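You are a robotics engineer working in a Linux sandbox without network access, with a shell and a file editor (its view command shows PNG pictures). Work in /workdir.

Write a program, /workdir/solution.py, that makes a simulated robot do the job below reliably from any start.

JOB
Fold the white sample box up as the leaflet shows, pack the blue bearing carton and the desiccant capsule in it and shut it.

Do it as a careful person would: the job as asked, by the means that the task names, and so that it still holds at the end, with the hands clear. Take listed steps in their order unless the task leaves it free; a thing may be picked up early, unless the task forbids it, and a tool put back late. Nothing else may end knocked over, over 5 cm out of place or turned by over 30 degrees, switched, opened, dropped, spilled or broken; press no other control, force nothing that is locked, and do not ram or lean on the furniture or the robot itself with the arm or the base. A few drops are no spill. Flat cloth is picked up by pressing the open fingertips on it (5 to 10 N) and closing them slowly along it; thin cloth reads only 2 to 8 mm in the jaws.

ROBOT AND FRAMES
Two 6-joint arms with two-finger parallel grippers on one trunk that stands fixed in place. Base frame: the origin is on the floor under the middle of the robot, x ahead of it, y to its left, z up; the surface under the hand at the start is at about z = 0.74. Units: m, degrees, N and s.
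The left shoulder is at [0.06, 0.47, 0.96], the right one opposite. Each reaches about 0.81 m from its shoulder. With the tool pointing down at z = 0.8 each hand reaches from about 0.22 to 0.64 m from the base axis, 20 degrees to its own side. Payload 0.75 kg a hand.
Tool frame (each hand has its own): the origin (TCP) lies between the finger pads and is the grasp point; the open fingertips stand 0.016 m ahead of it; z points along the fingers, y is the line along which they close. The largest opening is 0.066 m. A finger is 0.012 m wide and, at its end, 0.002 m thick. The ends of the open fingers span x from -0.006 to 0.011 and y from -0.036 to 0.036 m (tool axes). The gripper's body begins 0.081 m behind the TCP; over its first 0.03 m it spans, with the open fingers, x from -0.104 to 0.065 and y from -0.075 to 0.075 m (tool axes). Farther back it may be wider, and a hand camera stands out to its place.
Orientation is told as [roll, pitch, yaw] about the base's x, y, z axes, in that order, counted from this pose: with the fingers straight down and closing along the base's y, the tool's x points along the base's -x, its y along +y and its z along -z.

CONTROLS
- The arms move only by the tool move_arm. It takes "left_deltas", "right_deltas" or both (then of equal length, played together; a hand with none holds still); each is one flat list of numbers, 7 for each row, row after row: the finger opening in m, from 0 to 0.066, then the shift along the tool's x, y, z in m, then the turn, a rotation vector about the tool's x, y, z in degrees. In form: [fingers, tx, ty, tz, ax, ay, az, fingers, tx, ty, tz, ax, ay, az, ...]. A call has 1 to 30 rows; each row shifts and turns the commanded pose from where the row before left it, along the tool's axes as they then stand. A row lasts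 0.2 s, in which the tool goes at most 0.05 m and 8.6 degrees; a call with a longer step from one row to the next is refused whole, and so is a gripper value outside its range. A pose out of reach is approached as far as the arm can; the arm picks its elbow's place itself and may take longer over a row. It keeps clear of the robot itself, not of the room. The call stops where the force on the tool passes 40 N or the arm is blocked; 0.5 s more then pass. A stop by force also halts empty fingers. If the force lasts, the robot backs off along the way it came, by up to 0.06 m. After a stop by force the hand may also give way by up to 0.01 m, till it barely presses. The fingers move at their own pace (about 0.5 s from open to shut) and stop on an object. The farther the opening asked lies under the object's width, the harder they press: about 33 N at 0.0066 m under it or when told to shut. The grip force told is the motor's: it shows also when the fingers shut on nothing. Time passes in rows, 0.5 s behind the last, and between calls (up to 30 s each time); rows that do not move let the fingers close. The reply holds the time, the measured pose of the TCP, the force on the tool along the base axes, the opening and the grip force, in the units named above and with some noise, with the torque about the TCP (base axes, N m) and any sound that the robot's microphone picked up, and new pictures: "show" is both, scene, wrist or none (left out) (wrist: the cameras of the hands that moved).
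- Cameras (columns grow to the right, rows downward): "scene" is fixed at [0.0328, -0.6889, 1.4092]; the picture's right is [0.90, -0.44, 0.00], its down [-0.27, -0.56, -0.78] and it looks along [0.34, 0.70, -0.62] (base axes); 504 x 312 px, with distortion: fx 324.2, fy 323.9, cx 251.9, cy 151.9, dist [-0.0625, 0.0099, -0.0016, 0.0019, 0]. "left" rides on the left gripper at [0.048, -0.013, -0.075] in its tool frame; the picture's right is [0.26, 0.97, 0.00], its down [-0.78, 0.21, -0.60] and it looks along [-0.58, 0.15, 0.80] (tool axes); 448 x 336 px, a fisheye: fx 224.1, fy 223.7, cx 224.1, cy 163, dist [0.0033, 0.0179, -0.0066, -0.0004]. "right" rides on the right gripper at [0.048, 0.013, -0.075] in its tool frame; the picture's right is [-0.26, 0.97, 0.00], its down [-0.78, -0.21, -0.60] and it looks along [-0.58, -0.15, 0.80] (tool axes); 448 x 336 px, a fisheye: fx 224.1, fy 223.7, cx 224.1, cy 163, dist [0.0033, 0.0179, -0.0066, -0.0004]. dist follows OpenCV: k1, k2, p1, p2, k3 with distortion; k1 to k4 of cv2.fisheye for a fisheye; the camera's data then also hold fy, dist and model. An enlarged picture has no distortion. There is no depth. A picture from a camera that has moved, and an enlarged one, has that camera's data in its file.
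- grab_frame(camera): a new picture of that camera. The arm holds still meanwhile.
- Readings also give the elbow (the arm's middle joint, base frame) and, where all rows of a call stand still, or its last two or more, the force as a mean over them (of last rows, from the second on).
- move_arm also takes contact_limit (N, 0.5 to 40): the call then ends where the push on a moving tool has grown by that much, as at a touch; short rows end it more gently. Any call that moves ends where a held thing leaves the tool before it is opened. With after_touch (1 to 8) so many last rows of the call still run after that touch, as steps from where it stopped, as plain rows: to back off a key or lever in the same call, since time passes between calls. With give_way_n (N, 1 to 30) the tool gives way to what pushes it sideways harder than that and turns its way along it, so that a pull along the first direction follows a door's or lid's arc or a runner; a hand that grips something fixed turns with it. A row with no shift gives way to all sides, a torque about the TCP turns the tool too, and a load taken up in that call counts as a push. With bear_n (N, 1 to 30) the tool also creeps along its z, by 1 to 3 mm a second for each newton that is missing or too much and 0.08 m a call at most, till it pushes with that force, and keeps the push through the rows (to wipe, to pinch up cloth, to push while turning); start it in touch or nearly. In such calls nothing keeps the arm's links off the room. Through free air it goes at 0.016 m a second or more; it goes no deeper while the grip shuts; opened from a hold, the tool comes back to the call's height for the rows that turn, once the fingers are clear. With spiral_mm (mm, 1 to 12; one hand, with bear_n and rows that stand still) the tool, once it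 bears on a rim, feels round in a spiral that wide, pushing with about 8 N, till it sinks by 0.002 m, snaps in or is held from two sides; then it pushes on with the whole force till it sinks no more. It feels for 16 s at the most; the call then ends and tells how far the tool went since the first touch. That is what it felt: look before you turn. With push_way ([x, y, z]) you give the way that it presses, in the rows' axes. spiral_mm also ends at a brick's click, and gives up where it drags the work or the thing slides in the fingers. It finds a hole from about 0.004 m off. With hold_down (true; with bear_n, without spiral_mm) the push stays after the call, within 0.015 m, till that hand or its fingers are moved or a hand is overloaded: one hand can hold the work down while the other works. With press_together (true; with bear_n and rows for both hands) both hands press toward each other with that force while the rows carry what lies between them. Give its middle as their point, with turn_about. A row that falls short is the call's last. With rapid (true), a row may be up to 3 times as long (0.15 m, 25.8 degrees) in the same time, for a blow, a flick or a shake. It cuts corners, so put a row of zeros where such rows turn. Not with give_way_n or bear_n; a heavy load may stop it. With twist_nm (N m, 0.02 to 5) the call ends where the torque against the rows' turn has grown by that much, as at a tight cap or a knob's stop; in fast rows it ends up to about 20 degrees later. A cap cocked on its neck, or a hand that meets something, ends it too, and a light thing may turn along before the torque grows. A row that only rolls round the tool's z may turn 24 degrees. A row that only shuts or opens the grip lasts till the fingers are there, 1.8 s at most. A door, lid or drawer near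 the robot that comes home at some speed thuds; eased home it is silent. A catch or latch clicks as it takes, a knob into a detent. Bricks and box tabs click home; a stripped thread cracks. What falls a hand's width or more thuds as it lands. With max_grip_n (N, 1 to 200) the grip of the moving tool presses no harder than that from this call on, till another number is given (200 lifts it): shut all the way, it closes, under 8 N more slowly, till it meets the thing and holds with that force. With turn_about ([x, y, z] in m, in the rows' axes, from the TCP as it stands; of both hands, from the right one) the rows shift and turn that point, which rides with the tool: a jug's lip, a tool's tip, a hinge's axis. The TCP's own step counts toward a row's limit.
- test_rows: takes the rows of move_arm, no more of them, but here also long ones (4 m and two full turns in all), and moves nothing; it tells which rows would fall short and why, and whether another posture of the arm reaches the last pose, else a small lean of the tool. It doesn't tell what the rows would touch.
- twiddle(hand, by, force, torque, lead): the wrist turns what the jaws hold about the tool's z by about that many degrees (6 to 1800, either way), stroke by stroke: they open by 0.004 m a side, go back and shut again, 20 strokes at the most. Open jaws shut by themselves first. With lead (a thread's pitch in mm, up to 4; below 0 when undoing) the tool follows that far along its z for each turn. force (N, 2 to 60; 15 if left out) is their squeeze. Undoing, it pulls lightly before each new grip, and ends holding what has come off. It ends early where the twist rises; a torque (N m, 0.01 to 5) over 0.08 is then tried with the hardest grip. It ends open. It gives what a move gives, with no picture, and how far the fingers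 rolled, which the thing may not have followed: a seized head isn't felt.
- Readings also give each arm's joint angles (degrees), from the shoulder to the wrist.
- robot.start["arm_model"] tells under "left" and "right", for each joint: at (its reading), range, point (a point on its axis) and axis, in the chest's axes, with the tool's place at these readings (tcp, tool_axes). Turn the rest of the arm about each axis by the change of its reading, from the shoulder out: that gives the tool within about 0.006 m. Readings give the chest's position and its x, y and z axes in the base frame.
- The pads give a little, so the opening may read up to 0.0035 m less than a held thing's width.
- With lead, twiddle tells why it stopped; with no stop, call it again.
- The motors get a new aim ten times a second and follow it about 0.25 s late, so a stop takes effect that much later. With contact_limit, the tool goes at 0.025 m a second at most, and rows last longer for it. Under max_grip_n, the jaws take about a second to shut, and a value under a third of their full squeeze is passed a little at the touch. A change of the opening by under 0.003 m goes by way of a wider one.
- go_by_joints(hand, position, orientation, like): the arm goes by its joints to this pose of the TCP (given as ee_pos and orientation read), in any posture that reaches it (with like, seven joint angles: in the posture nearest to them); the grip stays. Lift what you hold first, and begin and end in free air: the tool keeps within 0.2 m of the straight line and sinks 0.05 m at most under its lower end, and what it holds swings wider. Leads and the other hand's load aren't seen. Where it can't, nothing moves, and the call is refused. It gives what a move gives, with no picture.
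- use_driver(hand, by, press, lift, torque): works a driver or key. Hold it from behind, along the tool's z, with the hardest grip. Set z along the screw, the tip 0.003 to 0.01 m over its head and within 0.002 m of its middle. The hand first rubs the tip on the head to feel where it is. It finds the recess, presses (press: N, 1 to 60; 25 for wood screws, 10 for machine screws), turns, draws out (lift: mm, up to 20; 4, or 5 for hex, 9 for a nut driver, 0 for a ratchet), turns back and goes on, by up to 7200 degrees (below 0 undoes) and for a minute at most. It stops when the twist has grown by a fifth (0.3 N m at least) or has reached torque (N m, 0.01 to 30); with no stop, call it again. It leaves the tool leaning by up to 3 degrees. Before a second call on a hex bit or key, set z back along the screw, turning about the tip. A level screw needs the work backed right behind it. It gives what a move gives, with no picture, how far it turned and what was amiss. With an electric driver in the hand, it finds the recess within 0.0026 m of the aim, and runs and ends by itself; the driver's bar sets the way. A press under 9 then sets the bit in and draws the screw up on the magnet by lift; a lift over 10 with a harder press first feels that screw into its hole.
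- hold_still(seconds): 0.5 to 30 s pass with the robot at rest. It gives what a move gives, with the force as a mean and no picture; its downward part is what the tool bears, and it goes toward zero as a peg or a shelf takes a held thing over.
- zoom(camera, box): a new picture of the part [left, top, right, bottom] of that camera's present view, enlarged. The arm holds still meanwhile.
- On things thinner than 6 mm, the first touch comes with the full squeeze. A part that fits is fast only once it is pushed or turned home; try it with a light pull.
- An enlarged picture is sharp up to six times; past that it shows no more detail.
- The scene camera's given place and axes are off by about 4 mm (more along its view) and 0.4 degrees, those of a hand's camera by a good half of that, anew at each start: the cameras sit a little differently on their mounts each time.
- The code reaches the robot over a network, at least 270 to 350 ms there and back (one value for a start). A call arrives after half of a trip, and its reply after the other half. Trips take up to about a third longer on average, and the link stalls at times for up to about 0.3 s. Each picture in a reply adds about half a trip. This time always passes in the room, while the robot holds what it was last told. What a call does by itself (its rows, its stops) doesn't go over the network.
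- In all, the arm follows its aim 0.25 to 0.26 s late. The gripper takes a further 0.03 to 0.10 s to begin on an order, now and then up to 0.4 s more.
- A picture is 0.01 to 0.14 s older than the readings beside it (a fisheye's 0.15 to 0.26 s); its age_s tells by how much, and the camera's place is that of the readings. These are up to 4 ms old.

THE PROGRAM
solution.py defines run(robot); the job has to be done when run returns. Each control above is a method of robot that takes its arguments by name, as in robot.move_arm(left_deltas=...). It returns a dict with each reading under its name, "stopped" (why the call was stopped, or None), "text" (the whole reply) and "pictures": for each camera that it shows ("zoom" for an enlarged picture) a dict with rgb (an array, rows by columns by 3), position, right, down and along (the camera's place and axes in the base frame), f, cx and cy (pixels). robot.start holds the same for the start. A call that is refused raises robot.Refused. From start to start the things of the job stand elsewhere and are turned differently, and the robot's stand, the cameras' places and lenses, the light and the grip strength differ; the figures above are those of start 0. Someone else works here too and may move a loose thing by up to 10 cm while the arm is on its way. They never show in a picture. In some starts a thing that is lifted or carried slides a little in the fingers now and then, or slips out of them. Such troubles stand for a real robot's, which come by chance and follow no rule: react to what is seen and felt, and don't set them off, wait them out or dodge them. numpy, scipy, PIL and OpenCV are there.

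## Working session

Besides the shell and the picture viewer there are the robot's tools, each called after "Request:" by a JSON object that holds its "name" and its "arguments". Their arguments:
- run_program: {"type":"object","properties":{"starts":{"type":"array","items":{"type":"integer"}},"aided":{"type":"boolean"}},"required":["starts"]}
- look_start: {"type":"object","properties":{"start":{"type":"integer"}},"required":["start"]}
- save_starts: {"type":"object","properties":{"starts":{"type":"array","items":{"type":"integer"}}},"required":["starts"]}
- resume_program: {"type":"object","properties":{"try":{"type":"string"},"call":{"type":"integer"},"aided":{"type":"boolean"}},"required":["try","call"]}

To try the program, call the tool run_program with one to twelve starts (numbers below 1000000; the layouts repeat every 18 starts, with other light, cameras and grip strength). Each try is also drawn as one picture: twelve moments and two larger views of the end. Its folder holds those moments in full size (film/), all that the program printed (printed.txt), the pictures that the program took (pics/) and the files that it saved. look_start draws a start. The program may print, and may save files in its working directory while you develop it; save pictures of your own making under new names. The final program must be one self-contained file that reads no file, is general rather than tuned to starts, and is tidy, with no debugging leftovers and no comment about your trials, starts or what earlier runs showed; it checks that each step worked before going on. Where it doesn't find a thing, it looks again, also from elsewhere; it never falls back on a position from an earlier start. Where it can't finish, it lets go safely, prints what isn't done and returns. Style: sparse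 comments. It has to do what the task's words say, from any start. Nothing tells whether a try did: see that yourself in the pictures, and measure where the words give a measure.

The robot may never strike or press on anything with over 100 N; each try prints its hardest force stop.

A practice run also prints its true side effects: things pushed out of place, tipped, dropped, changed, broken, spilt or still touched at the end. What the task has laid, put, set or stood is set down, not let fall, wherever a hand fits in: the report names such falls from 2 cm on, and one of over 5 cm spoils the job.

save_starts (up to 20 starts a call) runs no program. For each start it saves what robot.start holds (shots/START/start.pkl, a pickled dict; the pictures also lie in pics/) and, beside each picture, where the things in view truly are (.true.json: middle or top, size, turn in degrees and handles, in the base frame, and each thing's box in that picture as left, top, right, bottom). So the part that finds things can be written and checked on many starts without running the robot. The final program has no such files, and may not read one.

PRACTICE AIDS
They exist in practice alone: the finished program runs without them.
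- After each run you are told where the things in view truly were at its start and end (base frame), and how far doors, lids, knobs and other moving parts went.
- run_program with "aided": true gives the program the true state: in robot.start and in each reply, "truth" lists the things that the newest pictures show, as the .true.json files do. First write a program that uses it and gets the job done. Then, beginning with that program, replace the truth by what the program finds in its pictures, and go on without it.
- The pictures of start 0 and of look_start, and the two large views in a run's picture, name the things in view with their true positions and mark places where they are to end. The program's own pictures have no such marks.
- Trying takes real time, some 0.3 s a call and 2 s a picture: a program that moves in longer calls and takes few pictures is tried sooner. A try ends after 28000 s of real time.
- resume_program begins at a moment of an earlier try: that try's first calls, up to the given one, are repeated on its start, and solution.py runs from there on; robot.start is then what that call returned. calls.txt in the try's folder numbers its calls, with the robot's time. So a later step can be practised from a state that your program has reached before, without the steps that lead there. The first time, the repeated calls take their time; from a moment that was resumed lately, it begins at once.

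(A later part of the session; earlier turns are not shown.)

```bash
cd /workdir && cat src/50_track.py src/55_items.py
```

```text
# ---------------------------------------------------------------- following the box

MAP_ORIGIN = vec(140, 335)
PLATE = block(-0.1, PLATE_EDGE, -0.7, 0.7, 0.8, PLATE_TOP)
WAYS = 16
WORK_SPAN = (0.205, 0.485)


def panel_map():
    """The index of the panel at each square mm of the flat blank, -1 beside it."""
    labels = np.full((540, 280), -1, np.int32)
    for k, name in enumerate(NAMES):
        cv2.fillPoly(labels, [np.rint((PANELS[name][3] / MM + MAP_ORIGIN) * 8).astype(np.int32)], k, shift=3)
    return labels


def hangs_on(name, hinge):
    return name is not None and (name == hinge or hangs_on(PANELS[name][0], hinge))


def rims():
    rows = [(k, *(a + (b - a) * s), 0) for k, (*_, outline) in enumerate(PANELS.values())
            for a, b in zip(outline, np.roll(outline, -1, 0)) for s in np.linspace(0, 1, int(np.linalg.norm(b - a) / 0.025) + 2)[:-1]]
    return np.array(rows)[:, 0].astype(int), np.array(rows)[:, 1:]


PANEL_MAP = panel_map()
RIM_PANEL, RIM_POINT = rims()
RIM_BREAKS = np.flatnonzero(np.diff(RIM_PANEL)) + 1
MOVES_WITH = {hinge: np.array([hangs_on(name, hinge) for name in NAMES]) for hinge in HINGES}


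def panel_hits(eye, targets, R, t):
    """For each panel and each ray from the eye to a target: how far behind the target it is hit (inf: not at all)."""
    start = np.einsum("kj,kji->ki", eye - t, R)
    rays = (targets - eye) @ R
    share = -start[:, 2:] / (rays[..., 2] + 1e-12)
    x, y = [np.clip((start[:, i:i + 1] + share * rays[..., i]) / MM + MAP_ORIGIN[i] + 0.5, 0, PANEL_MAP.shape[1 - i] - 1)
            .astype(int) for i in (0, 1)]
    hit = (PANEL_MAP[y, x] == np.arange(len(R))[:, None]) & (share > 0)
    return np.where(hit, (share - 1) * np.linalg.norm(targets - eye, axis=1), np.inf)


def stacked(box):
    frames = box.frames()
    return [np.array([frames[name][i] for name in NAMES]) for i in (0, 1)]


def carried(R, t, panel, points):
    return np.einsum("nij,nj->ni", R[panel], points) + t[panel]


def unhidden(view):
    """The pixels that neither an arm nor the robot's plate covers."""
    grid = np.stack(np.meshgrid(*map(np.arange, view.size)), -1)
    coarse = grid[1::3, 1::3]
    rays = view.rays(coarse)
    covered = np.zeros(len(rays), bool)
    for part in view.arms + [PLATE]:
        faces = np.unique(ConvexHull(part - view.p).equations.round(6), axis=0)
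        slope = faces[:, :3] @ rays.T
        distance = -faces[:, 3:] / np.where(slope == 0, 1e-9, slope)
        enter, leave = np.where(slope < 0, distance, 0).max(0), np.where(slope < 0, np.inf, distance).min(0)
        covered |= (0.01 < enter) & (enter < leave)
    covered = cv2.dilate(covered.reshape(coarse.shape[:2]).astype(np.uint8), np.ones((3, 3)))
    return view.shows(grid) & (cv2.resize(covered, grid.shape[1::-1]) == 0)


def brownness(rgb, blur):
    red, _, blue = cv2.GaussianBlur(np.log(rgb.astype(np.float32) + 15), (0, 0), blur).transpose(2, 0, 1)
    return red - blue


def open_table(view):
    """The pixels that look down on the middle of the table, where nothing but the box is white."""
    ground = view.on_plane(np.stack(np.meshgrid(*map(np.arange, view.size)), -1), TABLE).reshape(*view.clear.shape, 3)
    return view.clear & (ground[..., 0] > WORK_SPAN[0]) & (ground[..., 0] < WORK_SPAN[1]) & (np.abs(ground[..., 1]) < 0.45)


def table_tone(view):
    tones = brownness(view.rgb, 1)[open_table(view)]
    tones = tones[(tones > 0.2) & (tones < 0.7)]
    return np.percentile(tones, 65) if len(tones) > 500 else 0.42


Outline = namedtuple("Outline", "panel points pixels normals faint weight")


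class Edges:
    """What a view shows of white card on the tan table: its area, its brown cuts and borders, and faint steps in shade."""

    def __init__(self, view):
        self.view, self.clear, self.maps = view, view.clear, {}
        brown = brownness(view.rgb, 0.8)
        dark = -cv2.GaussianBlur(np.log(view.rgb[..., 2].astype(np.float32) + 15), (0, 0), 0.8)
        self.slopes = [cv2.Sobel(image, -1, *order, scale=1 / 8) for image in (dark, brown) for order in ((1, 0), (0, 1))]
        levels = np.array([self.levels(self.slopes, cos(a), sin(a)) for a in np.arange(WAYS) * 360 / WAYS], np.float32)
        self.fine = (levels ** 2 / (1 + levels ** 2)).reshape(-1, *brown.shape)
        red = view.rgb[..., 0]
        card = np.where(red > np.percentile(red, 99.5) - 5, np.interp(brown, [0.03, 0.08, 0.18, 0.25], [1, 0, 0, -1]),
                        np.clip((table_tone(view) - 0.12 - brown) / 0.07, -1, 1))
        pixel_mm = np.linalg.norm(view.p - (0.35, -0.07, TABLE)) / view.focal[0] / MM
        self.card = (np.where(open_table(view), card, np.minimum(card, 0)) * self.clear * pixel_mm ** 2 / 50).astype(np.float32)

    @staticmethod
    def levels(slopes, x, y):
        dark, brown = slopes[0] * x + slopes[1] * y, slopes[2] * x + slopes[3] * y
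        aside = 0.6 * np.abs(slopes[0] * y - slopes[1] * x), 0.6 * np.abs(slopes[2] * y - slopes[3] * x)
        plain = np.maximum((brown - aside[1]) / 0.03, (dark - aside[0]) / 0.15 * np.clip(1 + brown / 0.02, 0, 1))
        faint = np.maximum((np.abs(brown) - aside[1]) / 0.04, (np.abs(dark) - aside[0]) / 0.04)
        return np.maximum(plain, 0), np.maximum(faint, 0)

    def evidence(self, outline, slack, pixels=None):
        """The evidence within slack pixels of each point, less what is to be had by chance thereabouts."""
        if slack not in self.maps:
            disc = cv2.getStructuringElement(cv2.MORPH_ELLIPSE, (2 * slack + 1,) * 2)
            wide = [cv2.GaussianBlur(cv2.dilate(m, disc), (0, 0), 0.3 + slack / 2) for m in self.fine]
            self.maps[slack] = np.array([(m - 0.15 - 0.6 * cv2.blur(m, (8 * slack + 15,) * 2)) * self.clear for m in wide])
        way = np.rint(np.arctan2(*outline.normals.T[::-1]) / (2 * np.pi) * WAYS).astype(int) % WAYS
        u = np.clip(np.rint(outline.pixels if pixels is None else pixels), 0, self.view.size - 1).astype(int)
        return self.maps[slack][2 * way + outline.faint, u[..., 1], u[..., 0]]

    def area(self, R, t):
        """The card less the table that the box's silhouette covers, in units that match the edges' evidence."""
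        pixels = np.rint(self.view.project(carried(R, t, RIM_PANEL, RIM_POINT)).clip(-2000, 2000) * 8).astype(np.int32)
        mask = np.zeros(self.card.shape, np.uint8)
        for rim in np.split(pixels, RIM_BREAKS):
            cv2.fillPoly(mask, [rim], 1, shift=3)
        return cv2.mean(self.card, mask)[0] * cv2.countNonZero(mask)

    def outline(self, R, t, every=1):
        """The box's edges in sight; their normals point away from the white."""
        view, k, across = self.view, EDGE_PANEL[::every], EDGE_ACROSS[::every]
        point, normal, out = carried(R, t, k, EDGE_POINT[::every]), R[k, :, 2], carried(R, 0 * t, k, EDGE_OUT[::every])
        distance = np.linalg.norm(point - view.p, axis=1)[:, None]
        ray, along = (point - view.p) / distance, np.cross(normal, out)
        face = np.where((ray * normal).sum(1) < 0, 1, -1)[:, None]
        aside = np.cross(ray, along) * face
        length = np.linalg.norm(aside, axis=1)
        aside /= length[:, None] + 1e-9
        margin = aside * (HALF + 2 * distance / view.focal[0])
        hits = panel_hits(view.p, np.r_[point - margin, point + margin], R, t).reshape(len(R), 2, -1)
        i, cut = np.arange(len(k)), across < 0
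        hits[k, :, i] = np.inf
        turned = (R[across, :, 2] * normal).sum(1) < 0.7
        ridge = ~cut & turned & (face[:, 0] < 0) & ((R[across, :, 2] * ray).sum(1) > 0)
        rim = ~cut & turned & ((R[across, :, 2] * ray).sum(1) * face[:, 0] > 0)
        hits[across[~cut], :, i[~cut]] = np.inf
        seen = (hits.min((0, 1)) > -2 * MM) & (cut | ((ridge | rim) & (face[:, 0] < 0) & (rim | (k < across))))
        on_card, open_cut = np.isfinite(hits[:, 1].min(0)), cut & ((ray * out).sum(1) < -0.25)
        flutes = seen & on_card & open_cut
        faint = (on_card & ~open_cut) | ridge
        half = np.where(cut[:, None], face * normal, np.where(rim[:, None], aside, (out - normal) * 0.7)) * HALF
        points, which = np.r_[(point + half)[seen], (point - half)[flutes]], np.r_[i[seen], i[flutes]]
        pixels, normals = image_normals(view, points, along[which], np.r_[aside[seen], -aside[flutes]])
        return Outline(k[which], points, pixels, normals, faint[which], (every * length * np.where(faint, 0.4, 1))[which])

    def nearest(self, outline, reach):
        """For each point of an outline: how far along its normal the edge lies, and how sure that is."""
        steps = np.arange(-reach - 0.5, reach + 0.6, 0.5)
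        line = outline.pixels[:, None] + steps[:, None] * outline.normals[:, None]
        plain, faint = self.levels([self.view.sample(line, s) for s in self.slopes], *outline.normals.T[..., None])
        level = np.where(outline.faint[:, None], faint, plain)
        a, b, c = level[:, :-2], level[:, 1:-1], level[:, 2:]
        sure = (b >= a) & (b > c) & self.view.sample(line[:, 1:-1], self.clear)
        sure = sure * b ** 2 / (1 + b ** 2) / (1 + (steps[1:-1] / reach) ** 2)
        best = np.arange(len(line)), sure.argmax(1)
        return (steps[1:-1] + 0.25 * (a - c) / np.minimum(a - 2 * b + c, -1e-6))[best], sure[best]


def spread(reach, step):
    return np.arange(-round(reach / step), round(reach / step) + 1) * float(step)


def angle_trials():
    """The angles to try for each crease, and for those that are bent together."""
    trials = {(side, side + " front ear", side + " back ear"): [(a, b, b) for a in range(0, 120, 5) for b in range(0, -a // 2 - 1, -8)]
              for side in ("far", "near")}
    trials |= {(side,): [(a,) for a in range(0, 120, 4)] for side in ("far", "near")}
    trials["front", "top", "inner"] = [(a, b, b) for a in range(0, 100, 7) for b in range(0, 100, 6)]
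    trials["back", "lid"] = [(a, b - a) for a in range(0, 100, 8) for b in range(0, 196, 4) if -8 < b - a < 110]
    return trials | {(h,): [(a,) for a in range(-50, 161, 5)] for h in HINGES if h.split()[-1] in ("ear", "wing", "flap")}


TRIALS = angle_trials()
LOCKED = {"far": 89.5, "near": 89.5, "far front ear": 90, "near front ear": 90, "front": 89.5, "top": 90, "inner": 90}


class Sight:
    """Fits the box to pictures taken while it stood still."""

    def __init__(self, views):
        self.views, self.edges = views, [Edges(copy.copy(view)) for view in views]
        self.heeded = np.ones(len(NAMES))

    def outlines(self, box, every=1):
        R, t = stacked(box)
        found = [(edges, edges.outline(R, t, every)) for edges in self.edges]
        return [(edges, line._replace(weight=line.weight * self.heeded[line.panel])) for edges, line in found]

    def support(self, box, panels=NAMES):
        """The evidence for these panels' edges, and the number of their points in sight."""
        total = np.zeros(2)
        for edges, line in self.outlines(box):
            evidence, weight = edges.evidence(line, 1), line.weight * np.isin(NAMES, panels)[line.panel]
            total += evidence @ weight, (evidence != 0) @ weight
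        return total

    def fits(self, box):
        evidence, count = self.support(box)
        return evidence > max(0.2 * count, 60)

    def score(self, box, slack=1, every=1):
        R, t = stacked(box)
        return sum(edges.evidence(line, slack) @ line.weight + edges.area(R, t) * self.heeded.all()
                   for edges, line in self.outlines(box, every))

    def shifts(self, box, reach, step, turn, turn_step, slack, every):
        """Scores the box shifted (mm) and turned (degrees) on the table; gives those places, the best first."""
        grid = np.stack(np.meshgrid(spread(reach, step), spread(reach, step), 0), -1).reshape(-1, 3) * MM
        yaws = box.yaw + spread(turn, turn_step) * DEG
        scores = [sum(edges.evidence(line, slack, edges.view.project(line.points + grid[:, None])) @ line.weight
                      for edges, line in self.outlines(Box(box.x, box.y, yaw, box.angles), every)) for yaw in yaws]
        return np.concatenate([grid + (box.x, box.y, yaw) for yaw in yaws])[np.argsort(-np.concatenate(scores))]

    def search(self, box, reach, turn):
        """The likely places for the box within that many mm and degrees, the best first."""
        places = []
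        for place in self.shifts(box, reach, 10, turn, 4, 5, 7)[:400]:
            if len(places) < 5 and all(np.linalg.norm((place - other) * (1, 1, 0.1)) > 0.02 for other in places):
                places.append(place)
        found = [box] + [Box(*place, box.angles) for place in places]
        for search in ((15, 3, 6, 1.5, 2, 4), (3, 1, 1, 0.5, 1, 4)):
            found = [Box(*self.shifts(b, *search)[0], box.angles) for b in found]
        scores = np.array([self.score(b) - min(np.hypot(b.x - box.x, b.y - box.y) / 0.002, 15) for b in found])
        likely = []
        for k in np.argsort(-scores):
            if scores[k] >= scores.max() - 40 and all(np.hypot(found[k].x - b.x, found[k].y - b.y) > 0.005 for b in likely):
                likely.append(found[k])
        return likely[:3]

    def refine(self, box, prior, doubt):
        """Pulls the box, and a little the cameras, onto the edges; gives it and each angle's standard error."""
        n = 3 + len(HINGES)
        sigma = np.r_[0.03, 0.03, 0.3, [doubt[h] * DEG for h in HINGES], np.tile([1.5 * MM] * 3 + [0.3 * DEG] * 3, len(self.edges))]
        for reach in (4, 3, 2, 2):
            (R, t), rows = stacked(box), []
            for v, (edges, line) in enumerate(self.outlines(box)):
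                view, P = edges.view, line.points
                offset, sure = edges.nearest(line, reach)
                G = np.stack([((view.project(P + e * 1e-5) - line.pixels) * line.normals).sum(1) for e in np.eye(3)], 1) / 1e-5
                J = np.zeros((len(P), len(sigma)))
                J[:, :2], J[:, 2] = G[:, :2], np.cross(P - t[0], G)[:, 2]
                for j, hinge in enumerate(HINGES, 1):
                    pivot, axis = R[j] @ PANELS[hinge][1] + t[j], R[j] @ PANELS[hinge][2]
                    J[:, 2 + j] = np.cross(P - pivot, G) @ axis * MOVES_WITH[hinge][line.panel]
                J[:, n + 6 * v:n + 6 * v + 6] = -np.c_[G, np.cross(P - view.p, G)]
                rows.append((J, offset, sure * line.weight))
            J, offset, weight = map(np.concatenate, zip(*rows))
            drift = np.r_[0, 0, 0, [(box.angles[h] - prior.angles[h]) * DEG for h in HINGES],
                          np.ravel([(e.view.p - v.p, rotvec(e.view.R @ v.R.T)) for e, v in zip(self.edges, self.views)])]
            x = np.zeros(len(sigma))
            for _ in range(4):
                w = 0.25 * weight / (1 + ((offset - J @ x) / (reach / 3)) ** 2)
                info = (J.T * w) @ J + np.diag(sigma ** -2)
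                x = np.linalg.solve(info, (J.T * w) @ offset - drift / sigma ** 2)
            box = Box(*(x[:3] + (box.x, box.y, box.yaw)), {h: box.angles[h] + a / DEG for h, a in zip(HINGES, x[3:])})
            for edges, change in zip(self.edges, x[n:].reshape(-1, 6)):
                edges.view.p, edges.view.R = edges.view.p + change[:3], rotation(change[3:]) @ edges.view.R
        return box, dict(zip(HINGES, np.sqrt(np.diag(np.linalg.inv(info)))[3:] / DEG))

    def scan(self, box, chain, prior, doubt):
        """Tries all angles of some creases; gives the best box and its lead over any fit that differs from it."""
        first_tells = chain[0] in ("far", "near") or (chain[0] == "front" and prior.rolled)
        telling = np.isin(NAMES, chain[:1] if first_tells else chain)[RIM_PANEL]

        def rim(b):
            return carried(*stacked(b), RIM_PANEL, RIM_POINT)

        def apart(a, b):
            return np.linalg.norm(rim(a) - rim(b), axis=1)[telling].max() > 9 * MM

        def worth(b, slack=1, every=1):
            return self.score(b, slack, every) - sum(min(abs(b.angles[h] - prior.angles[h]) / doubt[h], 3) * 2 for h in chain)

        trials = [box.copy(dict(zip(chain, angles))) for angles in TRIALS[chain]]
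        rivals = []
        for trial in sorted((b for b in trials if rim(b)[:, 2].min() > TABLE - 8 * MM), key=lambda b: -worth(b, 3, 3)):
            if len(rivals) < 2 + len(chain) and all(apart(trial, other) for other in rivals):
                rivals.append(trial)
        fits = []
        for rival in rivals + [box]:
            fit = self.refine(rival, prior.copy({h: rival.angles[h] for h in chain}), doubt)[0]
            fits.append((worth(fit), fit))
        top, best = max(fits, key=lambda fit: fit[0])
        return best, min([top - value for value, fit in fits if apart(fit, best)] + [np.inf])

    def settle(self, box, prior, hinges, doubt):
        """Finds the angles of the worked creases and of any other that does not fit; also tells if the first is sure."""
        leads = {}
        for chain in TRIALS:
            evidence, count = self.support(box, chain)
            amiss = count > 8 and evidence < 0.12 * count and doubt[chain[0]] > 1 and "ear" not in "".join(chain[1:])
            if amiss or (set(chain) <= set(hinges) and chain[0] not in leads):
                box, lead = self.scan(box, chain, prior, doubt)
                leads = dict.fromkeys(chain, lead) | leads
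                prior = prior.copy({h: box.angles[h] for h in chain})
        box, errors = self.refine(box, prior, doubt)
        return self.score(box), box, self.fits(box), all(leads[h] > 7 and errors[h] < 4 for h in hinges[:1])


def track(prior, views, hinges, reach=110, turn=28):
    """The box as the views show it after these creases were worked (None if they don't), and whether that is sure."""
    sight = Sight(views)
    locked = LOCKED if prior.rolled and "front" not in hinges else {}
    prior = prior.copy(locked)
    doubt = {h: 25 if h in hinges else 0.5 if h in locked else 6 for h in HINGES}
    sight.heeded = 1 - 0.9 * np.any([MOVES_WITH[h] for h in hinges] + [np.zeros(len(NAMES))], 0)
    places = [sight.refine(place, prior, dict.fromkeys(HINGES, 2))[0] for place in sight.search(prior, reach, turn)]
    places += [prior] * all(np.hypot(place.x - prior.x, place.y - prior.y) > 0.004 for place in places)
    sight.heeded = np.ones(len(NAMES))
    _, box, fits, sure = max((sight.settle(place, prior, hinges, doubt) for place in places), key=lambda found: found[0])
    return (box, sure) if fits else (None, False)


def find_blank(view):
    """Searches the whole table for the flat blank."""
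    sight = Sight([view])
    box = sight.search(Box(0.4, -0.05), 280, 180)[0]
    box = sight.refine(box, box, dict.fromkeys(HINGES, 0.1))[0]
    return Box(box.x, box.y, wrap(box.yaw)) if sight.fits(box) else None


# ---------------------------------------------------------------- finding the carton and the capsule

ITEM_WIDTH = {"carton": 53, "capsule": 37}
ITEM_HEIGHT = 20 * MM


def tint(name, excess):
    """How far a pixel, by how much browner than the table it is, has the carton's blue or the capsule's orange."""
    return np.clip((-excess - 0.5) / 0.2 if name == "carton" else (excess - 0.15) / 0.15, 0, 1)


def from_above(view, images, centre, reach, z, step=1):
    """Images of a view as seen from above on a level plane: rows along y, columns along x, step mm apart."""
    x, y = np.meshgrid(*[spread(reach, step) * MM + c for c in centre[:2]])
    pixels = view.project(np.stack([x, y, np.full_like(x, z)], -1))
    return [view.sample(pixels, image.astype(np.float32)) * view.shows(pixels) for image in images]


def stencils(name, yaw, slant):
    """Where the thing shows its colour, and its whole shape, on the plane of its top; its foot is shifted by slant (mm)."""
    def filled(points):
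        mask = np.zeros((101, 101), np.uint8)
        return cv2.fillConvexPoly(mask, cv2.convexHull(np.rint((points + 50) * 16).astype(np.int32)), 255, cv2.LINE_AA, 4) / np.float32(255)

    half = ITEM_WIDTH[name] / 2 - 0.7
    if name == "capsule":
        top = np.array([(cos(a), sin(a)) for a in range(0, 360, 10)]) * half
        return [filled(np.r_[top, top + slant * 0.25])] * 2
    top, label = [block(*ends, -half, half, 0, 0)[:, :2] @ rz(yaw)[:2, :2].T for ends in ((-half, half), (-22.5, 8))]
    shape = filled(np.r_[top, top + slant])
    return shape * (1 - filled(label)), shape


def locate_item(name, view, near):
    """The thing's place and turn (x, y, yaw) within 40 mm of a point, or None."""
    def under(image, mask):
        return cv2.matchTemplate(image.astype(np.float32), mask, cv2.TM_CCORR)

    excess, clear = from_above(view, (brownness(view.rgb, 0.3) - table_tone(view), view.clear), near, 90, TABLE + ITEM_HEIGHT)
    on_card = np.median((excess * clear)[55:-55, 55:-55]) < -0.2
    colour = tint(name, excess + 0.2 * (on_card and name == "capsule")) * clear
    colour = cv2.morphologyEx(colour, cv2.MORPH_CLOSE, cv2.getStructuringElement(cv2.MORPH_ELLIPSE, (11, 11))) * clear
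    thing = np.maximum(colour, np.clip((np.abs(excess) - 0.1) / 0.12, 0, 1) * clear) + 0.7 * (1 - clear)
    best = vec(*near[:2], 0)
    for step, count in ((6, 30), (1, 5)) if name == "carton" else ((1, 0), (1, 0)):
        slant, fits = (view.p - vec(*best[:2], 0))[:2] * ITEM_HEIGHT / (view.p[2] - TABLE) / MM, []
        for yaw in best[2] + spread(step * count, step) * DEG:
            painted, shape = stencils(name, yaw, slant)
            hit, seen, stray = under(colour, painted), under(clear, painted), under(colour, cv2.dilate(shape, np.ones((21, 21))))
            overlap = hit / (seen + stray - hit + 0.1 * painted.sum()) * (seen > 0.45 * painted.sum())
            overlap *= under(thing, shape) / shape.sum()
            j, i = np.unravel_index(overlap.argmax(), overlap.shape)
            fits.append((overlap[j, i], near[0] + (i - 40) * MM, near[1] + (j - 40) * MM, yaw))
        overlap, *best = max(fits)
    return vec(*best) if overlap > {"carton": 0.42, "capsule": 0.58}[name] else None


def spot_item(name, views, last=None):
    """Looks for the thing where it last was and all over the table, in one view after the other."""
    middle = vec(0.42, 0.01)
    for view in views:
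        found = None if last is None else locate_item(name, view, last)
        if found is not None and np.linalg.norm((found - last)[:2]) < 0.012:
            return found
        colour, = from_above(view, [tint(name, brownness(view.rgb, 0.3) - table_tone(view)) * view.clear], middle, 480, TABLE + ITEM_HEIGHT, 4)
        colour[:, np.abs(spread(480, 4)) > 280] = 0
        colour = cv2.GaussianBlur(colour, (0, 0), 4) - cv2.GaussianBlur(colour, (0, 0), 12)
        for _ in range(3):
            j, i = np.unravel_index(colour.argmax(), colour.shape)
            found = locate_item(name, view, middle + (vec(i, j) * 4 - 480) * MM) if colour[j, i] > 0.02 else None
            if found is not None and abs(found[1] - middle[1]) < 0.48:
                return found
            cv2.circle(colour, (int(i), int(j)), 12, 0, -1)
    return None


def bare_table(spot, views, item):
    """Whether a view shows nothing but table round a spot, save for the thing that is to go there."""
    x, y = np.meshgrid(*[spread(48, 3) * MM + c for c in spot])
    disc = (np.hypot(x - spot[0], y - spot[1]) < 0.048) & (np.hypot(x - item[0], y - item[1]) > 0.065)
    for view in views:
        brown, clear = from_above(view, (brownness(view.rgb, 1) - table_tone(view), view.clear), spot, 48, TABLE, 3)
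        seen = disc & (clear > 0.9)
        if seen.sum() >= 0.8 * disc.sum() and (np.abs(brown) > 0.17)[seen].sum() <= 0.03 * disc.sum():
            return True
    return False
```

```bash
cd /workdir && cat src/30_cam.py && cat my/dev.py && ls shots/2 shots/2/pics && cat shots/2/pics/*scene.true.json | head -80
```

```text
# ---------------------------------------------------------------- cameras

class View:
    """A picture with its lens and the camera's pose (columns of R: right, down, along)."""

    def __init__(self, picture):
        self.rgb = np.asarray(picture["rgb"])
        self.size = vec(self.rgb.shape[1], self.rgb.shape[0])
        self.focal = vec(picture["f"], picture.get("fy", picture["f"]))
        self.centre = vec(picture["cx"], picture["cy"])
        self.model, self.dist = picture.get("model"), picture.get("dist")
        self.told_p = np.array(picture["position"], float)
        self.told_R = Rot.from_matrix(np.array([picture[k] for k in ("right", "down", "along")]).T).as_matrix()
        self.p, self.R = self.told_p, self.told_R
        self.hand = self.q = None
        self.white = cv2.GaussianBlur(self.rgb.min(2).astype(np.float32), (0, 0), 0.6)

    def lens(self, c):
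        x, y, z = c[..., 0], c[..., 1], c[..., 2]
        if self.model == "fisheye":
            r = np.hypot(x, y) + 1e-12
            t = np.minimum(np.arctan2(r, z), 1.5)
            k, t2 = self.dist, t * t
            s = t * (1 + t2 * (k[0] + t2 * (k[1] + t2 * (k[2] + t2 * k[3])))) / r
            a, b = x * s, y * s
        else:
            z = np.maximum(z, 1e-3)
            a, b = x / z, y / z
            if self.dist is not None:
                k1, k2, p1, p2, k3 = self.dist
                r2 = np.minimum(a * a + b * b, 2.0)
                g = 1 + r2 * (k1 + r2 * (k2 + r2 * k3))
                a, b = (a * g + 2 * p1 * a * b + p2 * (r2 + 2 * a * a),
                        b * g + p1 * (r2 + 2 * b * b) + 2 * p2 * a * b)
        return np.stack([a, b], -1) * self.focal + self.centre

    def project(self, points):
        return self.lens((points - self.p) @ self.R)

    def rays(self, pixels):
        d = (np.asarray(pixels, float).reshape(-1, 2) - self.centre) / self.focal
        if self.model == "fisheye":
            r = np.hypot(d[:, 0], d[:, 1]) + 1e-12
            t, k = r.copy(), self.dist
            for _ in range(8):
                t2 = t * t
                t = r / (1 + t2 * (k[0] + t2 * (k[1] + t2 * (k[2] + t2 * k[3]))))
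            c = np.c_[d * (np.sin(t) / r)[:, None], np.cos(t)]
        else:
            if self.dist is not None:
                d = cv2.undistortPoints(d[:, None], np.eye(3), np.asarray(self.dist, float))[:, 0]
            c = np.c_[d, np.ones(len(d))]
        return c @ self.R.T

    def on_plane(self, pixels, z):
        d = self.rays(pixels)
        return self.p + d * ((z - self.p[2]) / np.minimum(d[:, 2], -1e-3))[:, None]

    def shows(self, pixels, margin=3):
        ok = np.all((pixels > margin) & (pixels < self.size - 1 - margin), -1)
        if self.model == "fisheye":
            ok &= np.linalg.norm((pixels - self.centre) / self.focal, axis=-1) < 1.03
        return ok

    def sample(self, pixels, image=None):
        image = self.white if image is None else image
        return map_coordinates(image, [pixels[..., 1], pixels[..., 0]], order=1, mode="nearest")


def image_normals(view, points, along, outward):
    pixels = view.project(points)
    t = view.project(points + along * 1e-4) - pixels
    n = np.stack([t[:, 1], -t[:, 0]], 1) / (np.linalg.norm(t, axis=1)[:, None] + 1e-12)
    return pixels, n * np.where(((view.project(points + outward * 1e-4) - pixels) * n).sum(1) < 0, -1, 1)[:, None]


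def steepest_fall(view, pixels, normals, reach):
    """Along each normal: offset of the steepest fall in whiteness, and the values before and behind it."""
    steps = np.arange(-reach - 3, reach + 3.01, 0.5)
    line = pixels[:, None] + steps[None, :, None] * normals[:, None]
    value = view.sample(line)
    fall = value[:, :-4] - value[:, 4:]
    i, k = np.arange(len(pixels)), fall[:, 4:-4].argmax(1) + 4
    a, b, c = fall[i, k - 1], fall[i, k], fall[i, k + 1]
    offset = steps[k + 2] + 0.5 * np.clip(0.5 * (a - c) / np.minimum(a - 2 * b + c, -1e-6), -1, 1)
    ok = view.shows(line[:, 0]) & view.shows(line[:, -1]) & (b >= a) & (b >= c)
    return offset, value[i, k - 1], value[i, k + 7], b * ok


def jacobian(f, x, steps):
    base = f(x)
    return base, np.stack([(f(x + np.eye(len(x))[k] * s) - base) / s for k, s in enumerate(steps)], -1)


def flat_outline(box):
    cut = EDGE_ACROSS < 0
    R, t = box.frames()["floor"]
    return (EDGE_POINT[cut] + EZ * HALF) @ R.T + t, EDGE_OUT[cut] @ R.T


def outline_score(view, white, inner, outer):
    """How well bright card inside and darker table outside bear out an outline, given in camera axes."""
    a, b = view.lens(inner), view.lens(outer)
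    ok = view.shows(a) & view.shows(b)
    a, b = [np.clip(np.rint(u), 0, view.size - 1).astype(int) for u in (a, b)]
    card, table = white[a[..., 1], a[..., 0]], white[b[..., 1], b[..., 0]]
    return (np.clip(card - table, -20, 40) * (ok & (table > 0.25 * card))).sum(-1)


def locate_camera(view, box, spread):
    """Moves the view's pose onto the flat blank's outline; gives the information matrix of the fit, or None."""
    points, out = flat_outline(box)
    white = cv2.GaussianBlur(view.white, (0, 0), 1.5)
    inner, outer = [(points[::4] + out[::4] * d - view.p) @ view.R for d in (-6 * MM, 6 * MM)]
    grid, rolls = np.arange(-spread, spread + 0.1, 0.6), np.arange(-spread, spread + 0.1, 2.0)
    turns = Rot.from_rotvec(np.stack(np.meshgrid(grid, grid, rolls), -1).reshape(-1, 3) * DEG).as_matrix()
    view.R = view.R @ turns[outline_score(view, white, inner @ turns, outer @ turns).argmax()]
    p0, R0 = view.p, view.R
    weak = np.diag(1 / vec(*[0.03] * 3, *[0.2] * 3) ** 2)
    for reach in (8, 6, 4, 3, 2, 2, 2):
        pixels, normals = image_normals(view, points, np.cross(EZ, out), out)
        offset, card, table, fall = steepest_fall(view, pixels, normals, reach)
        ok = (fall > 12) & (table > 0.22 * card) & (card > 110)
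        if ok.sum() < 80:
            return None
        P, n = points[ok], normals[ok]
        _, J = jacobian(lambda x: (view.lens((P - view.p - x[:3]) @ rotation(x[3:]) @ view.R) * n).sum(1),
                        np.zeros(6), [1e-5] * 6)
        x, r = np.zeros(6), offset[ok]
        drift = np.r_[view.p - p0, rotvec(view.R @ R0.T)]
        for _ in range(6):
            w = 1 / (1 + ((r - J @ x) / max(0.4, reach / 5)) ** 2)
            info = (J.T * w) @ J
            x = np.linalg.solve(info + weak, (J.T * w) @ r - weak @ drift)
        view.p, view.R = view.p + x[:3], rotation(x[3:]) @ view.R
    return info if (np.abs(r - J @ x) < 0.6).sum() > max(80, 0.7 * len(r)) else None


def finger_outline(gap):
    """Points on the outline of the fingers' ends as the hand's camera sees it: place, direction, outward side."""
    lines = (((-0.8, 0, 16), (1, 0, 0), (0, -1, 0), np.linspace(2, 7.7, 8)),
             ((-0.8, 0, 16), (-0.352, 0.094, -1), (-1, -1, 0), np.linspace(3, 20, 10)),
             ((8.9, 2.7, 16), (0.205, 0.417, -1), (1, 0, 1), np.linspace(3, 20, 10)))
    found = [(((vec(*a) + vec(*d) * t) * MM + EY * gap / 2) * m, unit(d) * m, unit(out) * m)
             for m in (vec(1, 1, 1), vec(1, -1, 1)) for a, d, out, ts in lines for t in ts]
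    return [np.array(column) for column in zip(*found)]


def locate_fingers(view):
    """Where the point between the open fingertips lies in the axes of the hand's camera, or None."""
    p, R = forward(view.hand, view.q)[:2]
    eye = copy.copy(view)
    eye.p, eye.R = R.T @ (view.told_p - p), R.T @ view.told_R
    eye.white = 255 - cv2.GaussianBlur(view.rgb.max(2).astype(np.float32), (0, 0), 0.6)
    points, along, out = finger_outline(OPEN)
    normals = image_normals(eye, points, along, out)[1]
    grid = np.stack(np.meshgrid(*[np.arange(-9, 9.1) * MM] * 3), -1).reshape(-1, 3)
    u = eye.lens((points - eye.p - grid[:, None]) @ eye.R)
    eye.p = eye.p + grid[np.clip(eye.sample(u - 2 * normals) - eye.sample(u + 2 * normals), -10, 40).sum(1).argmax()]
    for reach in (3, 2, 2):
        offset, _, _, fall = steepest_fall(eye, eye.project(points), normals, reach)
        _, J = jacobian(lambda x: (eye.lens((points - eye.p - x) @ eye.R) * normals).sum(1), np.zeros(3), [1e-5] * 3)
        w = (fall > 15) / (1 + (offset / reach * 2) ** 2)
        eye.p = eye.p + np.linalg.solve((J.T * w) @ J + np.eye(3), (J.T * w) @ offset)
    return (TIP - eye.p) @ eye.R if ((fall > 15) & (np.abs(offset) < 0.6)).sum() >= 46 else None


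class Calibration:
    """Offsets of the joints' readings and of the cameras' mounts, fitted to sightings of the flat blank."""

    ARM_PRIOR = np.r_[vec(1.5, 1, 1, 3, 2.5, 3) * DEG, [2.5 * MM] * 3, [0.3 * DEG] * 3]
    PRIOR = np.r_[ARM_PRIOR, ARM_PRIOR, [7 * MM] * 3, [0.5 * DEG] * 3]
    FLOOR = np.diag(np.r_[[0.3 * MM] * 3, [0.04 * DEG] * 3] ** 2)

    def __init__(self):
        self.x = np.zeros(30)
        self.sightings, self.tips = [], []

    def part(self, hand, x=None):
        x = self.x if x is None else x
        return {"left": x[:12], "right": x[12:24], None: x[24:]}[hand]

    def offsets(self, hand):
        return self.part(hand)[:6]

    def camera(self, view, x=None):
        c = self.part(view.hand, x)
        if view.hand is None:
            return view.told_p + c[:3], rotation(c[3:]) @ view.told_R
        p0, R0 = forward(view.hand, view.q)[:2]
        p, R = forward(view.hand, view.q + c[:6])[:2]
        return p + R @ (R0.T @ (view.told_p - p0) + c[6:9]), R @ rotation(c[9:]) @ R0.T @ view.told_R

    def place(self, view):
        view.p, view.R = self.camera(view)
        return view

    def add(self, view, box, info):
        """Takes in a camera pose found against the box and corrects the offsets and the box, unless it is at odds."""
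        weight = np.linalg.cholesky(np.linalg.inv(np.linalg.inv(info + np.eye(6)) * 0.5 ** 2 + self.FLOOR)).T
        turn = np.kron(np.eye(2), box.R)
        self.sightings.append((view, box.local(view.p) * MM, box.R.T @ view.R, weight @ turn))
        tip = locate_fingers(view) if view.hand else None
        if tip is not None:
            self.tips.append((view, tip))
        x = np.r_[self.x, box.x, box.y, box.yaw]
        for _ in range(3):
            r, J = jacobian(self.misfit, x, [1e-6] * 33)
            x = x - np.linalg.lstsq(J, r, rcond=None)[0]
        if np.abs(self.misfit(x)[-6:]).max() > 6:
            self.sightings.pop()
            return False
        self.x, (box.x, box.y, box.yaw) = x[:30], x[30:]
        return True

    def misfit(self, x):
        box, out = Box(*x[30:]), [x[:30] / self.PRIOR]
        for view, tip in self.tips:
            p, R = self.camera(view, x[:30])
            tcp, axes = forward(view.hand, view.q + self.part(view.hand, x[:30])[:6])[:2]
            out.append(((tcp + axes @ TIP - p) @ R - tip) / (0.5 * MM))
        for view, seen_p, seen_R, weight in self.sightings:
            p, R = self.camera(view, x[:30])
            turn = cv2.Rodrigues(box.R.T @ R @ seen_R.T)[0][:, 0]
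            out.append(weight @ np.r_[box.local(p) * MM - seen_p, turn])
        return np.concatenate(out)


# dev helpers (appended by build.py in practice only)
import pickle, os, glob, time, sys
np.set_printoptions(suppress=True, precision=3, linewidth=200)
TRUTH={'front':'front wall','top':'wall top','inner':'inner wall','back':'back wall','lid':'lid','flap':'lid flap','far':'left side','near':'right side','far front ear':'left front ear','near front ear':'right front ear','far back ear':'left back ear','near back ear':'right back ear','far wing':'left lid wing','near wing':'right lid wing'}
SHORT={'front':'F','top':'T','inner':'I','back':'B','lid':'L','flap':'Fl','far':'far','near':'near','far front ear':'fFE','near front ear':'nFE','far back ear':'fBE','near back ear':'nBE','far wing':'fW','near wing':'nW'}
class Spy:
    def __init__(s, robot, n0=0):
        s.r=robot; s.start=robot.start; s.Refused=robot.Refused; s.n=n0; s.truth={}; s.fresh={}; s.seen={}; s.clock=0; s.pics=[]; s.note(robot.start)
    def note(s, r):
        s.clock=r.get('clock',s.clock)
        if r.get('truth'):
            s.fresh={t['name']:t for t in r['truth']}; s.truth.update(s.fresh); s.seen.update(s.fresh)
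    def __getattr__(s, name):
        f=getattr(s.r,name)
        def g(**k):
            if name=='move_arm': s.seen={}
            r=f(**k); s.n+=1; s.note(r); s.last=r
            if not MOCK and name=='move_arm' and JOB and JOB.box:
                try:
                    rig=JOB.rig; out=''
                    for h in HANDS:
                        a=copy.copy(rig.arms[h]); a.read(r); b=JOB.box
                        out+=f" |{h[0]}{'*' if h+'_deltas' in k else ' '}{b.local(a.pose.p).round()} e{(b.R.T@(a.pose.p-a.goal.p)/MM).round()} g{a.gap/MM:.0f} F{(b.R.T@a.force).round()}".replace('. ',' ').replace('.]',']').replace('  ',' ')
                    pickle.dump((s.n,([f.name for f in __import__('traceback').extract_stack()],r.get('stopped')),{h:(a.commanded,a.sag.copy(),a.lag.copy(),h+'_deltas' in k) for h,a in rig.arms.items()},{n:v for n,v in r.items() if n not in('pictures','truth','text')}),open('wrench.pkl','ab'))
                    fr=[f.name for f in __import__('traceback').extract_stack()[:-1] if f.filename.endswith('solution.py') and f.name not in('move','play','_mv','run','experiment','<lambda>','achieve','bend','whole','g','persist')]
                    open('log.txt','a').write(f"{'>'.join(fr[-2:])} {say_truth(s) if s.truth else s.n}{out} {r.get('stopped') or ''}\n")
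                    open('text.txt','a').write(f"--- {s.n}\n{r.get('text','')[:1500]}\n")
                except Exception as e: open('log.txt','a').write(f'{s.n} {e!r}\n')
            for key in r:
                if 'sound' in key or 'heard' in key or 'short' in key or 'click' in key: print('   ##',key,r[key] if not isinstance(r[key],dict) else '')
            return r
        return g
def true_box(spy):
    T=spy.truth; b=T['white sample box']; yaw=wrap((b['yaw']-180)*DEG)
    est=[]
    for n,full in TRUTH.items():
        t=spy.fresh.get('white sample box '+full)
        if t and n in('front','back','top','inner','lid','flap','far','near'):
            a=PANELS[n][2]; est.append(wrap(np.arctan2(t['axis'][1],t['axis'][0])-np.arctan2(a[1],a[0])-yaw))
    if est: yaw+=np.clip(np.mean(est),-.5*DEG,.5*DEG)
    return Box(b['centre'][0],b['centre'][1],yaw,{n:T['white sample box '+f]['now'] for n,f in TRUTH.items() if 'white sample box '+f in T})
def say_truth(spy):
    b=true_box(spy); t=spy.truth['white sample box']
    return f"[{spy.n}|{spy.clock:.0f}s] box {b.x:.3f} {b.y:.3f} z{t['centre'][2]:.3f} {b.yaw/DEG:.1f} tilt{t['tilt']} "+' '.join(f"{SHORT[n]}={a:.0f}"+('' if 'white sample box '+TRUTH[n] in spy.fresh else '?') for n,a in b.angles.items() if abs(a)>=1)
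def save(job,name):
    spy=job.rig.robot; job.rig.robot=None
    pickle.dump((spy.n,spy.truth,dump(job)),open(f'ck_{name}.pkl','wb')); job.rig.robot=spy
    open('log.txt','a').write(f'CHECKPOINT {name} call {spy.n}\n')
def dump(o,memo=None):
    memo={} if memo is None else memo
    if isinstance(o,(list,tuple)): return type(o)(dump(v,memo) for v in o)
    if isinstance(o,dict): return {k:dump(v,memo) for k,v in o.items()}
    if type(o).__name__ in globals() and hasattr(o,'__dict__') and not callable(o):
        if id(o) not in memo:
            memo[id(o)]=d={'__class__':type(o).__name__}; d.update({k:dump(v,memo) for k,v in vars(o).items() if not(type(o).__name__=='View' and isinstance(v,np.ndarray) and v.size>5000)})
        return memo[id(o)]
    return o
def undump(o,memo):
    if isinstance(o,(list,tuple)): return type(o)(undump(v,memo) for v in o)
    if isinstance(o,dict):
        if '__class__' not in o: return {k:undump(v,memo) for k,v in o.items()}
        if id(o) not in memo:
            c=globals()[o['__class__']]; memo[id(o)]=x=c.__new__(c); x.__dict__.update({k:undump(v,memo) for k,v in o.items() if k!='__class__'})
        return memo[id(o)]
    return o
def load(robot,run,name):
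    here=os.getcwd().split('_')[-1] if 'start' in os.getcwd() else 'start'+os.environ.get('START','*')
    n,truth,d=pickle.load(open(glob.glob(f'/workdir/runs/{run}_{here}/ck_{name}.pkl')[0],'rb'))
    job=undump(d,{}); job.rig.robot=Spy(robot,n); job.rig.robot.truth=truth|job.rig.robot.truth
    return job
def snap(job,label,cams=(),zoom=True):
    spy=job.rig.robot; k=len(spy.pics)
    if zoom:
        v=job.scene; c=job.box.at(0,0,30); u=v.project(c); r=0.21*v.focal[0]/np.linalg.norm(c-v.p)
        b=np.clip([u[0]-r,u[1]-r*.62,u[0]+r,u[1]+r*.62],0,[503,311,503,311])
        p=spy.zoom(camera='scene',box=[int(x) for x in b])['pictures']['zoom']; spy.pics.append((label,p['rgb']))
    for c in cams: spy.pics.append((label,spy.grab_frame(camera=c)['pictures'][c]['rgb']))
def tips(job):
    out=''
    for h,a in job.rig.arms.items():
        out+=f" {h[0]}:{job.box.local(a.pose.p).round(1)} e{(job.box.R.T@(a.pose.p-a.goal.p)/MM).round(1)} g{a.gap/MM:.1f} F{(job.box.R.T@a.force).round()}"
    return out
def sheet(spy,cols=4):
    if not spy.pics: return
    ims=spy.pics[-16:]; rows=(len(ims)+cols-1)//cols; M=np.zeros((rows*313,cols*450,3),np.uint8)
    for k,(l,im) in enumerate(ims):
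        s=min(450/im.shape[1],313/im.shape[0]); im=cv2.resize(im[...,::-1],None,fx=s,fy=s,interpolation=cv2.INTER_AREA)[:313,:450]; r,c=divmod(k,cols)
        M[r*313:r*313+im.shape[0],c*450:c*450+im.shape[1]]=im; cv2.putText(M,l,(c*450+3,r*313+15),0,0.55,(0,0,255),2)
    cv2.imwrite('sheet.png',M); cv2.imwrite('/workdir/my/sheet.png',M)
def run(robot):
    import traceback
    global SPY
    SPY=None
    try: experiment(robot)
    except Exception: print(' < '.join(f'{f.name}:{f.lineno}' for f in traceback.extract_tb(sys.exc_info()[2])[::-1]),repr(sys.exc_info()[1])[:400])
    if SPY: sheet(SPY)
MOCK=False; JOB=None
def resume(robot,run,name):
    global SPY,JOB
    JOB=job=load(robot,run,name); SPY=job.rig.robot
    if not hasattr(job.rig.left,'readings'):
        for a in job.rig.arms.values(): a.read(robot.start); a.sag=SAG.copy()
        job.rig.anchor()
    return job,job.rig,job.box
def finger(p,R,gap,s,force=(0,0,0)):
    return Pose(p-R[:,1]*s*gap/2,R,gap,force)
def fing(job,h):
    a=job.rig.arms[h]; P=a.pose; b=job.box; z=b.R.T@P.R[:,2]
    return f"{h[0]}+{b.local(P.p+P.R[:,1]*a.gap/2).round(1)} -{b.local(P.p-P.R[:,1]*a.gap/2).round(1)} lean{(np.arcsin(z[:2])/DEG).round(1)} g{a.gap/MM:.1f} F{(b.R.T@a.force).round()}"
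def close_up(job,label,h,s=0,r=45):
    spy=job.rig.robot; gap=job.rig.arms[h].gap; sy=1 if h=='right' else -1
    d=TIP+EY*s*gap/2-vec(.048,.013*sy,-.075); c=np.array([[-.26*sy,.97,0],[-.78,-.21*sy,-.6],[-.58,-.15*sy,.8]])@d
    u=c[:2]/np.hypot(*c[:2])*np.arctan2(np.hypot(*c[:2]),c[2])*224+(224,163)
    p=spy.zoom(camera=h,box=[int(x) for x in (u[0]-r,u[1]-r*.7,u[0]+r,u[1]+r*.7)])['pictures']['zoom']; spy.pics.append((label,p['rgb']))
    print(label,say_truth(spy) if spy.truth else '','\n   ',fing(job,h))
def ang(job,*names):
    spy=job.rig.robot
    return ' '.join(f"{SHORT[n]}={spy.truth['white sample box '+TRUTH[n]]['now']}"+('' if 'white sample box '+TRUTH[n] in spy.fresh else '?') for n in names)


USE_TRUTH={'box':False,'items':False}
FULL={'carton':'blue bearing carton','capsule':'desiccant capsule'}
def truth_box(job):
    t=true_box(job.rig.robot); R,d=getattr(job,'offset',(0,vec(0,0)))
    return Box(*((rz(R)@vec(t.x,t.y,0))[:2]+d),t.yaw+R,t.angles)
def truth_item(job,name):
    t=job.rig.robot.truth.get(FULL[name])
    if t is None: return None
    R,d=getattr(job,'offset',(0,vec(0,0)))
    return vec(*((rz(R)@vec(*t['centre']))[:2]+d),t['yaw']*DEG+R)
def pack_view(v): return {k:x for k,x in vars(v).items() if k in 'rgb size focal centre model dist told_p told_R p R hand q arms'.split()}
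def record(kind,views,**k):
    if MOCK: return
    n=len(glob.glob('look_*.pkl'))
    pickle.dump(dict(kind=kind,call=SPY.n,views=[pack_view(v) for v in views],truth=vars(truth_box(JOB) if SPY.truth else JOB.box or Box()),fresh=list(SPY.seen),
        items={m:truth_item(JOB,m) for m in FULL},held={h:bool(a.goal.force.any()) for h,a in JOB.rig.arms.items()},**k),open(f'look_{n:03d}.pkl','wb'))
def log(t): open('log.txt','a').write(t+'\n')
OWN={n:globals().get(n) for n in ('track','find_blank','locate_item','spot_item','bare_table')}
def track(box,views,hinges,*a,**k):
    record('track',views,prior=vars(box),hinges=hinges)
    if MOCK:
        LASTBOX[:]=[box]; return box,not os.environ.get('UNSURE')
    if USE_TRUTH['box']: return truth_box(JOB),True
    t0=time.time(); r=OWN['track'](box,views,hinges,*a,**k); b=r[0]; ev,cnt=getattr(b,'support',(0,1))
    tail=f" q{ev/max(cnt,1):.2f}"+('' if r[1] else ' UNSURE')
    if b is None: log('^track None'+tail)
    elif SPY.truth:
        t=truth_box(JOB)
        log(f'^err {(b.x-t.x)/MM:.0f} {(b.y-t.y)/MM:.0f} {(b.yaw-t.yaw)/DEG:.0f} '+' '.join(f'{SHORT[n]}:{b.angles[n]-t.angles[n]:.0f}'+('' if 'white sample box '+TRUTH[n] in SPY.seen else '?') for n in HINGES if abs(b.angles[n]-t.angles[n])>(25 if n in('top','inner') else 3.5))+tail)
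    else: log(f'^seen {b.x:.3f} {b.y:.3f} {b.yaw/DEG:.1f} '+' '.join(f'{SHORT[n]}={b.angles[n]:.0f}' for n in HINGES if abs(b.angles[n])>3)+tail)
    return r
def find_blank(view):
    record('blank',[view])
    if MOCK and LASTBOX: return LASTBOX[0]
    return true_box(SPY) if USE_TRUTH['box'] or MOCK else OWN['find_blank'](view)
LASTBOX=[]
def locate_item(name,view,near,*a):
    record('locate',[view],name=name,near=near)
    if MOCK: return near
    r=truth_item(JOB,name) if USE_TRUTH['items'] else OWN['locate_item'](name,view,near,*a)
    log(f'^locate {name} {r} true {truth_item(JOB,name)}'); return r
def spot_item(name,views,*a):
    if name=='carton': record('spot',views)
    if MOCK: return MOCK_ITEMS.get(name,truth_item(JOB,name))
    r=truth_item(JOB,name) if USE_TRUTH['items'] else OWN['spot_item'](name,views,*a)
    log(f'^spot {name} {r} true {truth_item(JOB,name)}'); return r
def bare_table(*a): return True if USE_TRUTH['items'] or MOCK else OWN['bare_table'](*a)
MOCK_ITEMS={}
def surveyed(job):
    if not SPY.truth or MOCK: return
    t=true_box(SPY); b=job.box; R=b.yaw-t.yaw; job.offset=(R,vec(b.x,b.y)-(rz(R)@vec(t.x,t.y,0))[:2])
    log(f'^offset {(b.x-t.x)/MM:.1f} {(b.y-t.y)/MM:.1f} {R/DEG:.1f} tips {len(job.rig.calibration.tips)}')
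def after(cls,name,f):
    own=getattr(cls,name)
    def g(self,*a,**k):
        r=own(self,*a,**k); f(self,r,*a); return r
    setattr(cls,name,g)
after(Job,'survey',lambda job,r:surveyed(job))
after(Job,'sight',lambda job,r,*a:log(f'^sight {r}'))
after(Sight,'fits',lambda s,r,box:setattr(box,'support',s.support(box)))
OWN['achieve']=Job.achieve
def achieve(job,what,done,act,check,*a,**k): return OWN['achieve'](job,what,done,act,lambda:(check(),log('^after '+what)),*a,**k)
Job.achieve=achieve
STAGES=['survey','clear','place','sides','front ears','front','rolled','back ears','back','lid','packed','shut']
def whole(robot,run=None,after=None,until=None):
    global SPY,JOB
    if run: job=resume(robot,run,after)[0]
    else: SPY=Spy(robot); JOB=job=Job(SPY)
    try:
        for n,(what,f) in list(zip(STAGES,job.steps()))[STAGES.index(after)+1 if run else 0:STAGES.index(until)+1 if until else None]:
            job.persist(what,f); save(job,n)
        print('DONE')
    finally:
        if not until: job.withdraw()
shots/2:
pics
start.pkl

shots/2/pics:
000_left.json
000_left.png
000_left.true.json
000_right.json
000_right.png
000_right.true.json
000_scene.json
000_scene.png
000_scene.true.json
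{"time_s": 0.0, "things": [{"name": "white sample box", "centre": [0.443, -0.219, 0.741], "size": [0.153, 0.163, 0.003], "yaw": -149.0, "tilt": 0, "foot_top_z": [0.74, 0.743], "box": [201, 168, 282, 230]}, {"name": "blue bearing carton", "centre": [0.44, 0.159, 0.75], "size": [0.053, 0.053, 0.02], "yaw": 68.0, "tilt": 0, "foot_top_z": [0.74, 0.76], "box": [204, 111, 215, 125]}, {"name": "white sample box inside", "top": [0.443, -0.221, 0.743], "size": [0.126, 0.126], "yaw": -149.0}, {"name": "desiccant capsule", "centre": [0.557, 0.073, 0.75], "size": [0.037, 0.037, 0.02], "yaw": -76.0, "tilt": 0, "foot_top_z": [0.74, 0.76], "box": [241, 120, 252, 130]}, {"name": "white sample box right side", "centre": [0.356, -0.272, 0.741], "moves": "turns", "axis": [-0.52, 0.85, 0.0], "pivot": [0.377, -0.259, 0.741], "now": -0.0, "shut_open": [90.0, 0.0], "box": [189, 199, 247, 242]}, {"name": "white sample box right front ear", "centre": [0.3, -0.18, 0.741], "handles": [[0.292, -0.159, 0.741]], "moves": "turns", "axis": [0.85, 0.52, 0.0], "pivot": [0.315, -0.206, 0.741], "now": -0.0, "shut_open": [90.0, 0.0], "box": [177, 190, 201, 210]}, {"name": "white sample box front wall", "centre": [0.387, -0.129, 0.741], "moves": "turns", "axis": [0.85, 0.52, 0.0], "pivot": [0.4, -0.15, 0.741], "now": -0.0, "shut_open": [90.0, 0.0], "box": [188, 161, 237, 199]}, {"name": "white sample box right back ear", "centre": [0.412, -0.362, 0.741], "handles": [[0.426, -0.378, 0.741]], "moves": "turns", "axis": [-0.85, -0.52, 0.0], "pivot": [0.397, -0.339, 0.741], "now": 0.0, "shut_open": [90.0, 0.0], "box": [235, 230, 263, 252]}, {"name": "white sample box wall top", "centre": [0.372, -0.105, 0.741], "moves": "turns", "axis": [0.85, 0.52, 0.0], "pivot": [0.374, -0.108, 0.741], "now": -0.0, "shut_open":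 [90.0, 0.0], "box": [187, 161, 224, 190]}, {"name": "white sample box inner wall", "centre": [0.358, -0.081, 0.741], "handles": [[0.35, -0.068, 0.741]], "moves": "turns", "axis": [0.85, 0.52, 0.0], "pivot": [0.371, -0.102, 0.741], "now": 0.0, "shut_open": [90.0, 0.0], "box": [177, 155, 223, 189]}, {"name": "white sample box back wall", "centre": [0.498, -0.31, 0.741], "moves": "turns", "axis": [-0.85, -0.52, 0.0], "pivot": [0.485, -0.289, 0.741], "now": -0.0, "shut_open": [90.0, 0.0], "box": [248, 194, 298, 240]}, {"name": "white sample box left front ear", "centre": [0.473, -0.075, 0.741], "handles": [[0.452, -0.061, 0.741]], "moves": "turns", "axis": [0.85, 0.52, 0.0], "pivot": [0.488, -0.099, 0.741], "now": -0.0, "shut_open": [90.0, 0.0], "box": [224, 154, 248, 168]}, {"name": "white sample box left side", "centre": [0.529, -0.166, 0.741], "moves": "turns", "axis": [0.52, -0.85, 0.0], "pivot": [0.508, -0.179, 0.741], "now": -0.0, "shut_open": [90.0, 0.0], "box": [239, 161, 292, 193]}, {"name": "white sample box right lid wing", "centre": [0.475, -0.446, 0.741], "handles": [[0.469, -0.463, 0.741]], "moves": "turns", "axis": [-0.52, 0.85, 0.0], "pivot": [0.489, -0.434, 0.741], "now": 0.0, "shut_open": [90.0, 0.0], "box": [265, 240, 316, 282]}, {"name": "white sample box left back ear", "centre": [0.584, -0.257, 0.741], "handles": [[0.586, -0.28, 0.741]], "moves": "turns", "axis": [-0.85, -0.52, 0.0], "pivot": [0.57, -0.233, 0.741], "now": 0.0, "shut_open": [90.0, 0.0], "box": [282, 184, 306, 203]}, {"name": "white sample box lid", "centre": [0.551, -0.396, 0.741], "moves": "turns", "axis": [-0.85, -0.52, 0.0], "pivot": [0.511, -0.331, 0.741], "now": 0.0, "shut_open": [90.0, 0.0], "box": [264, 203, 348, 274]}]}
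```

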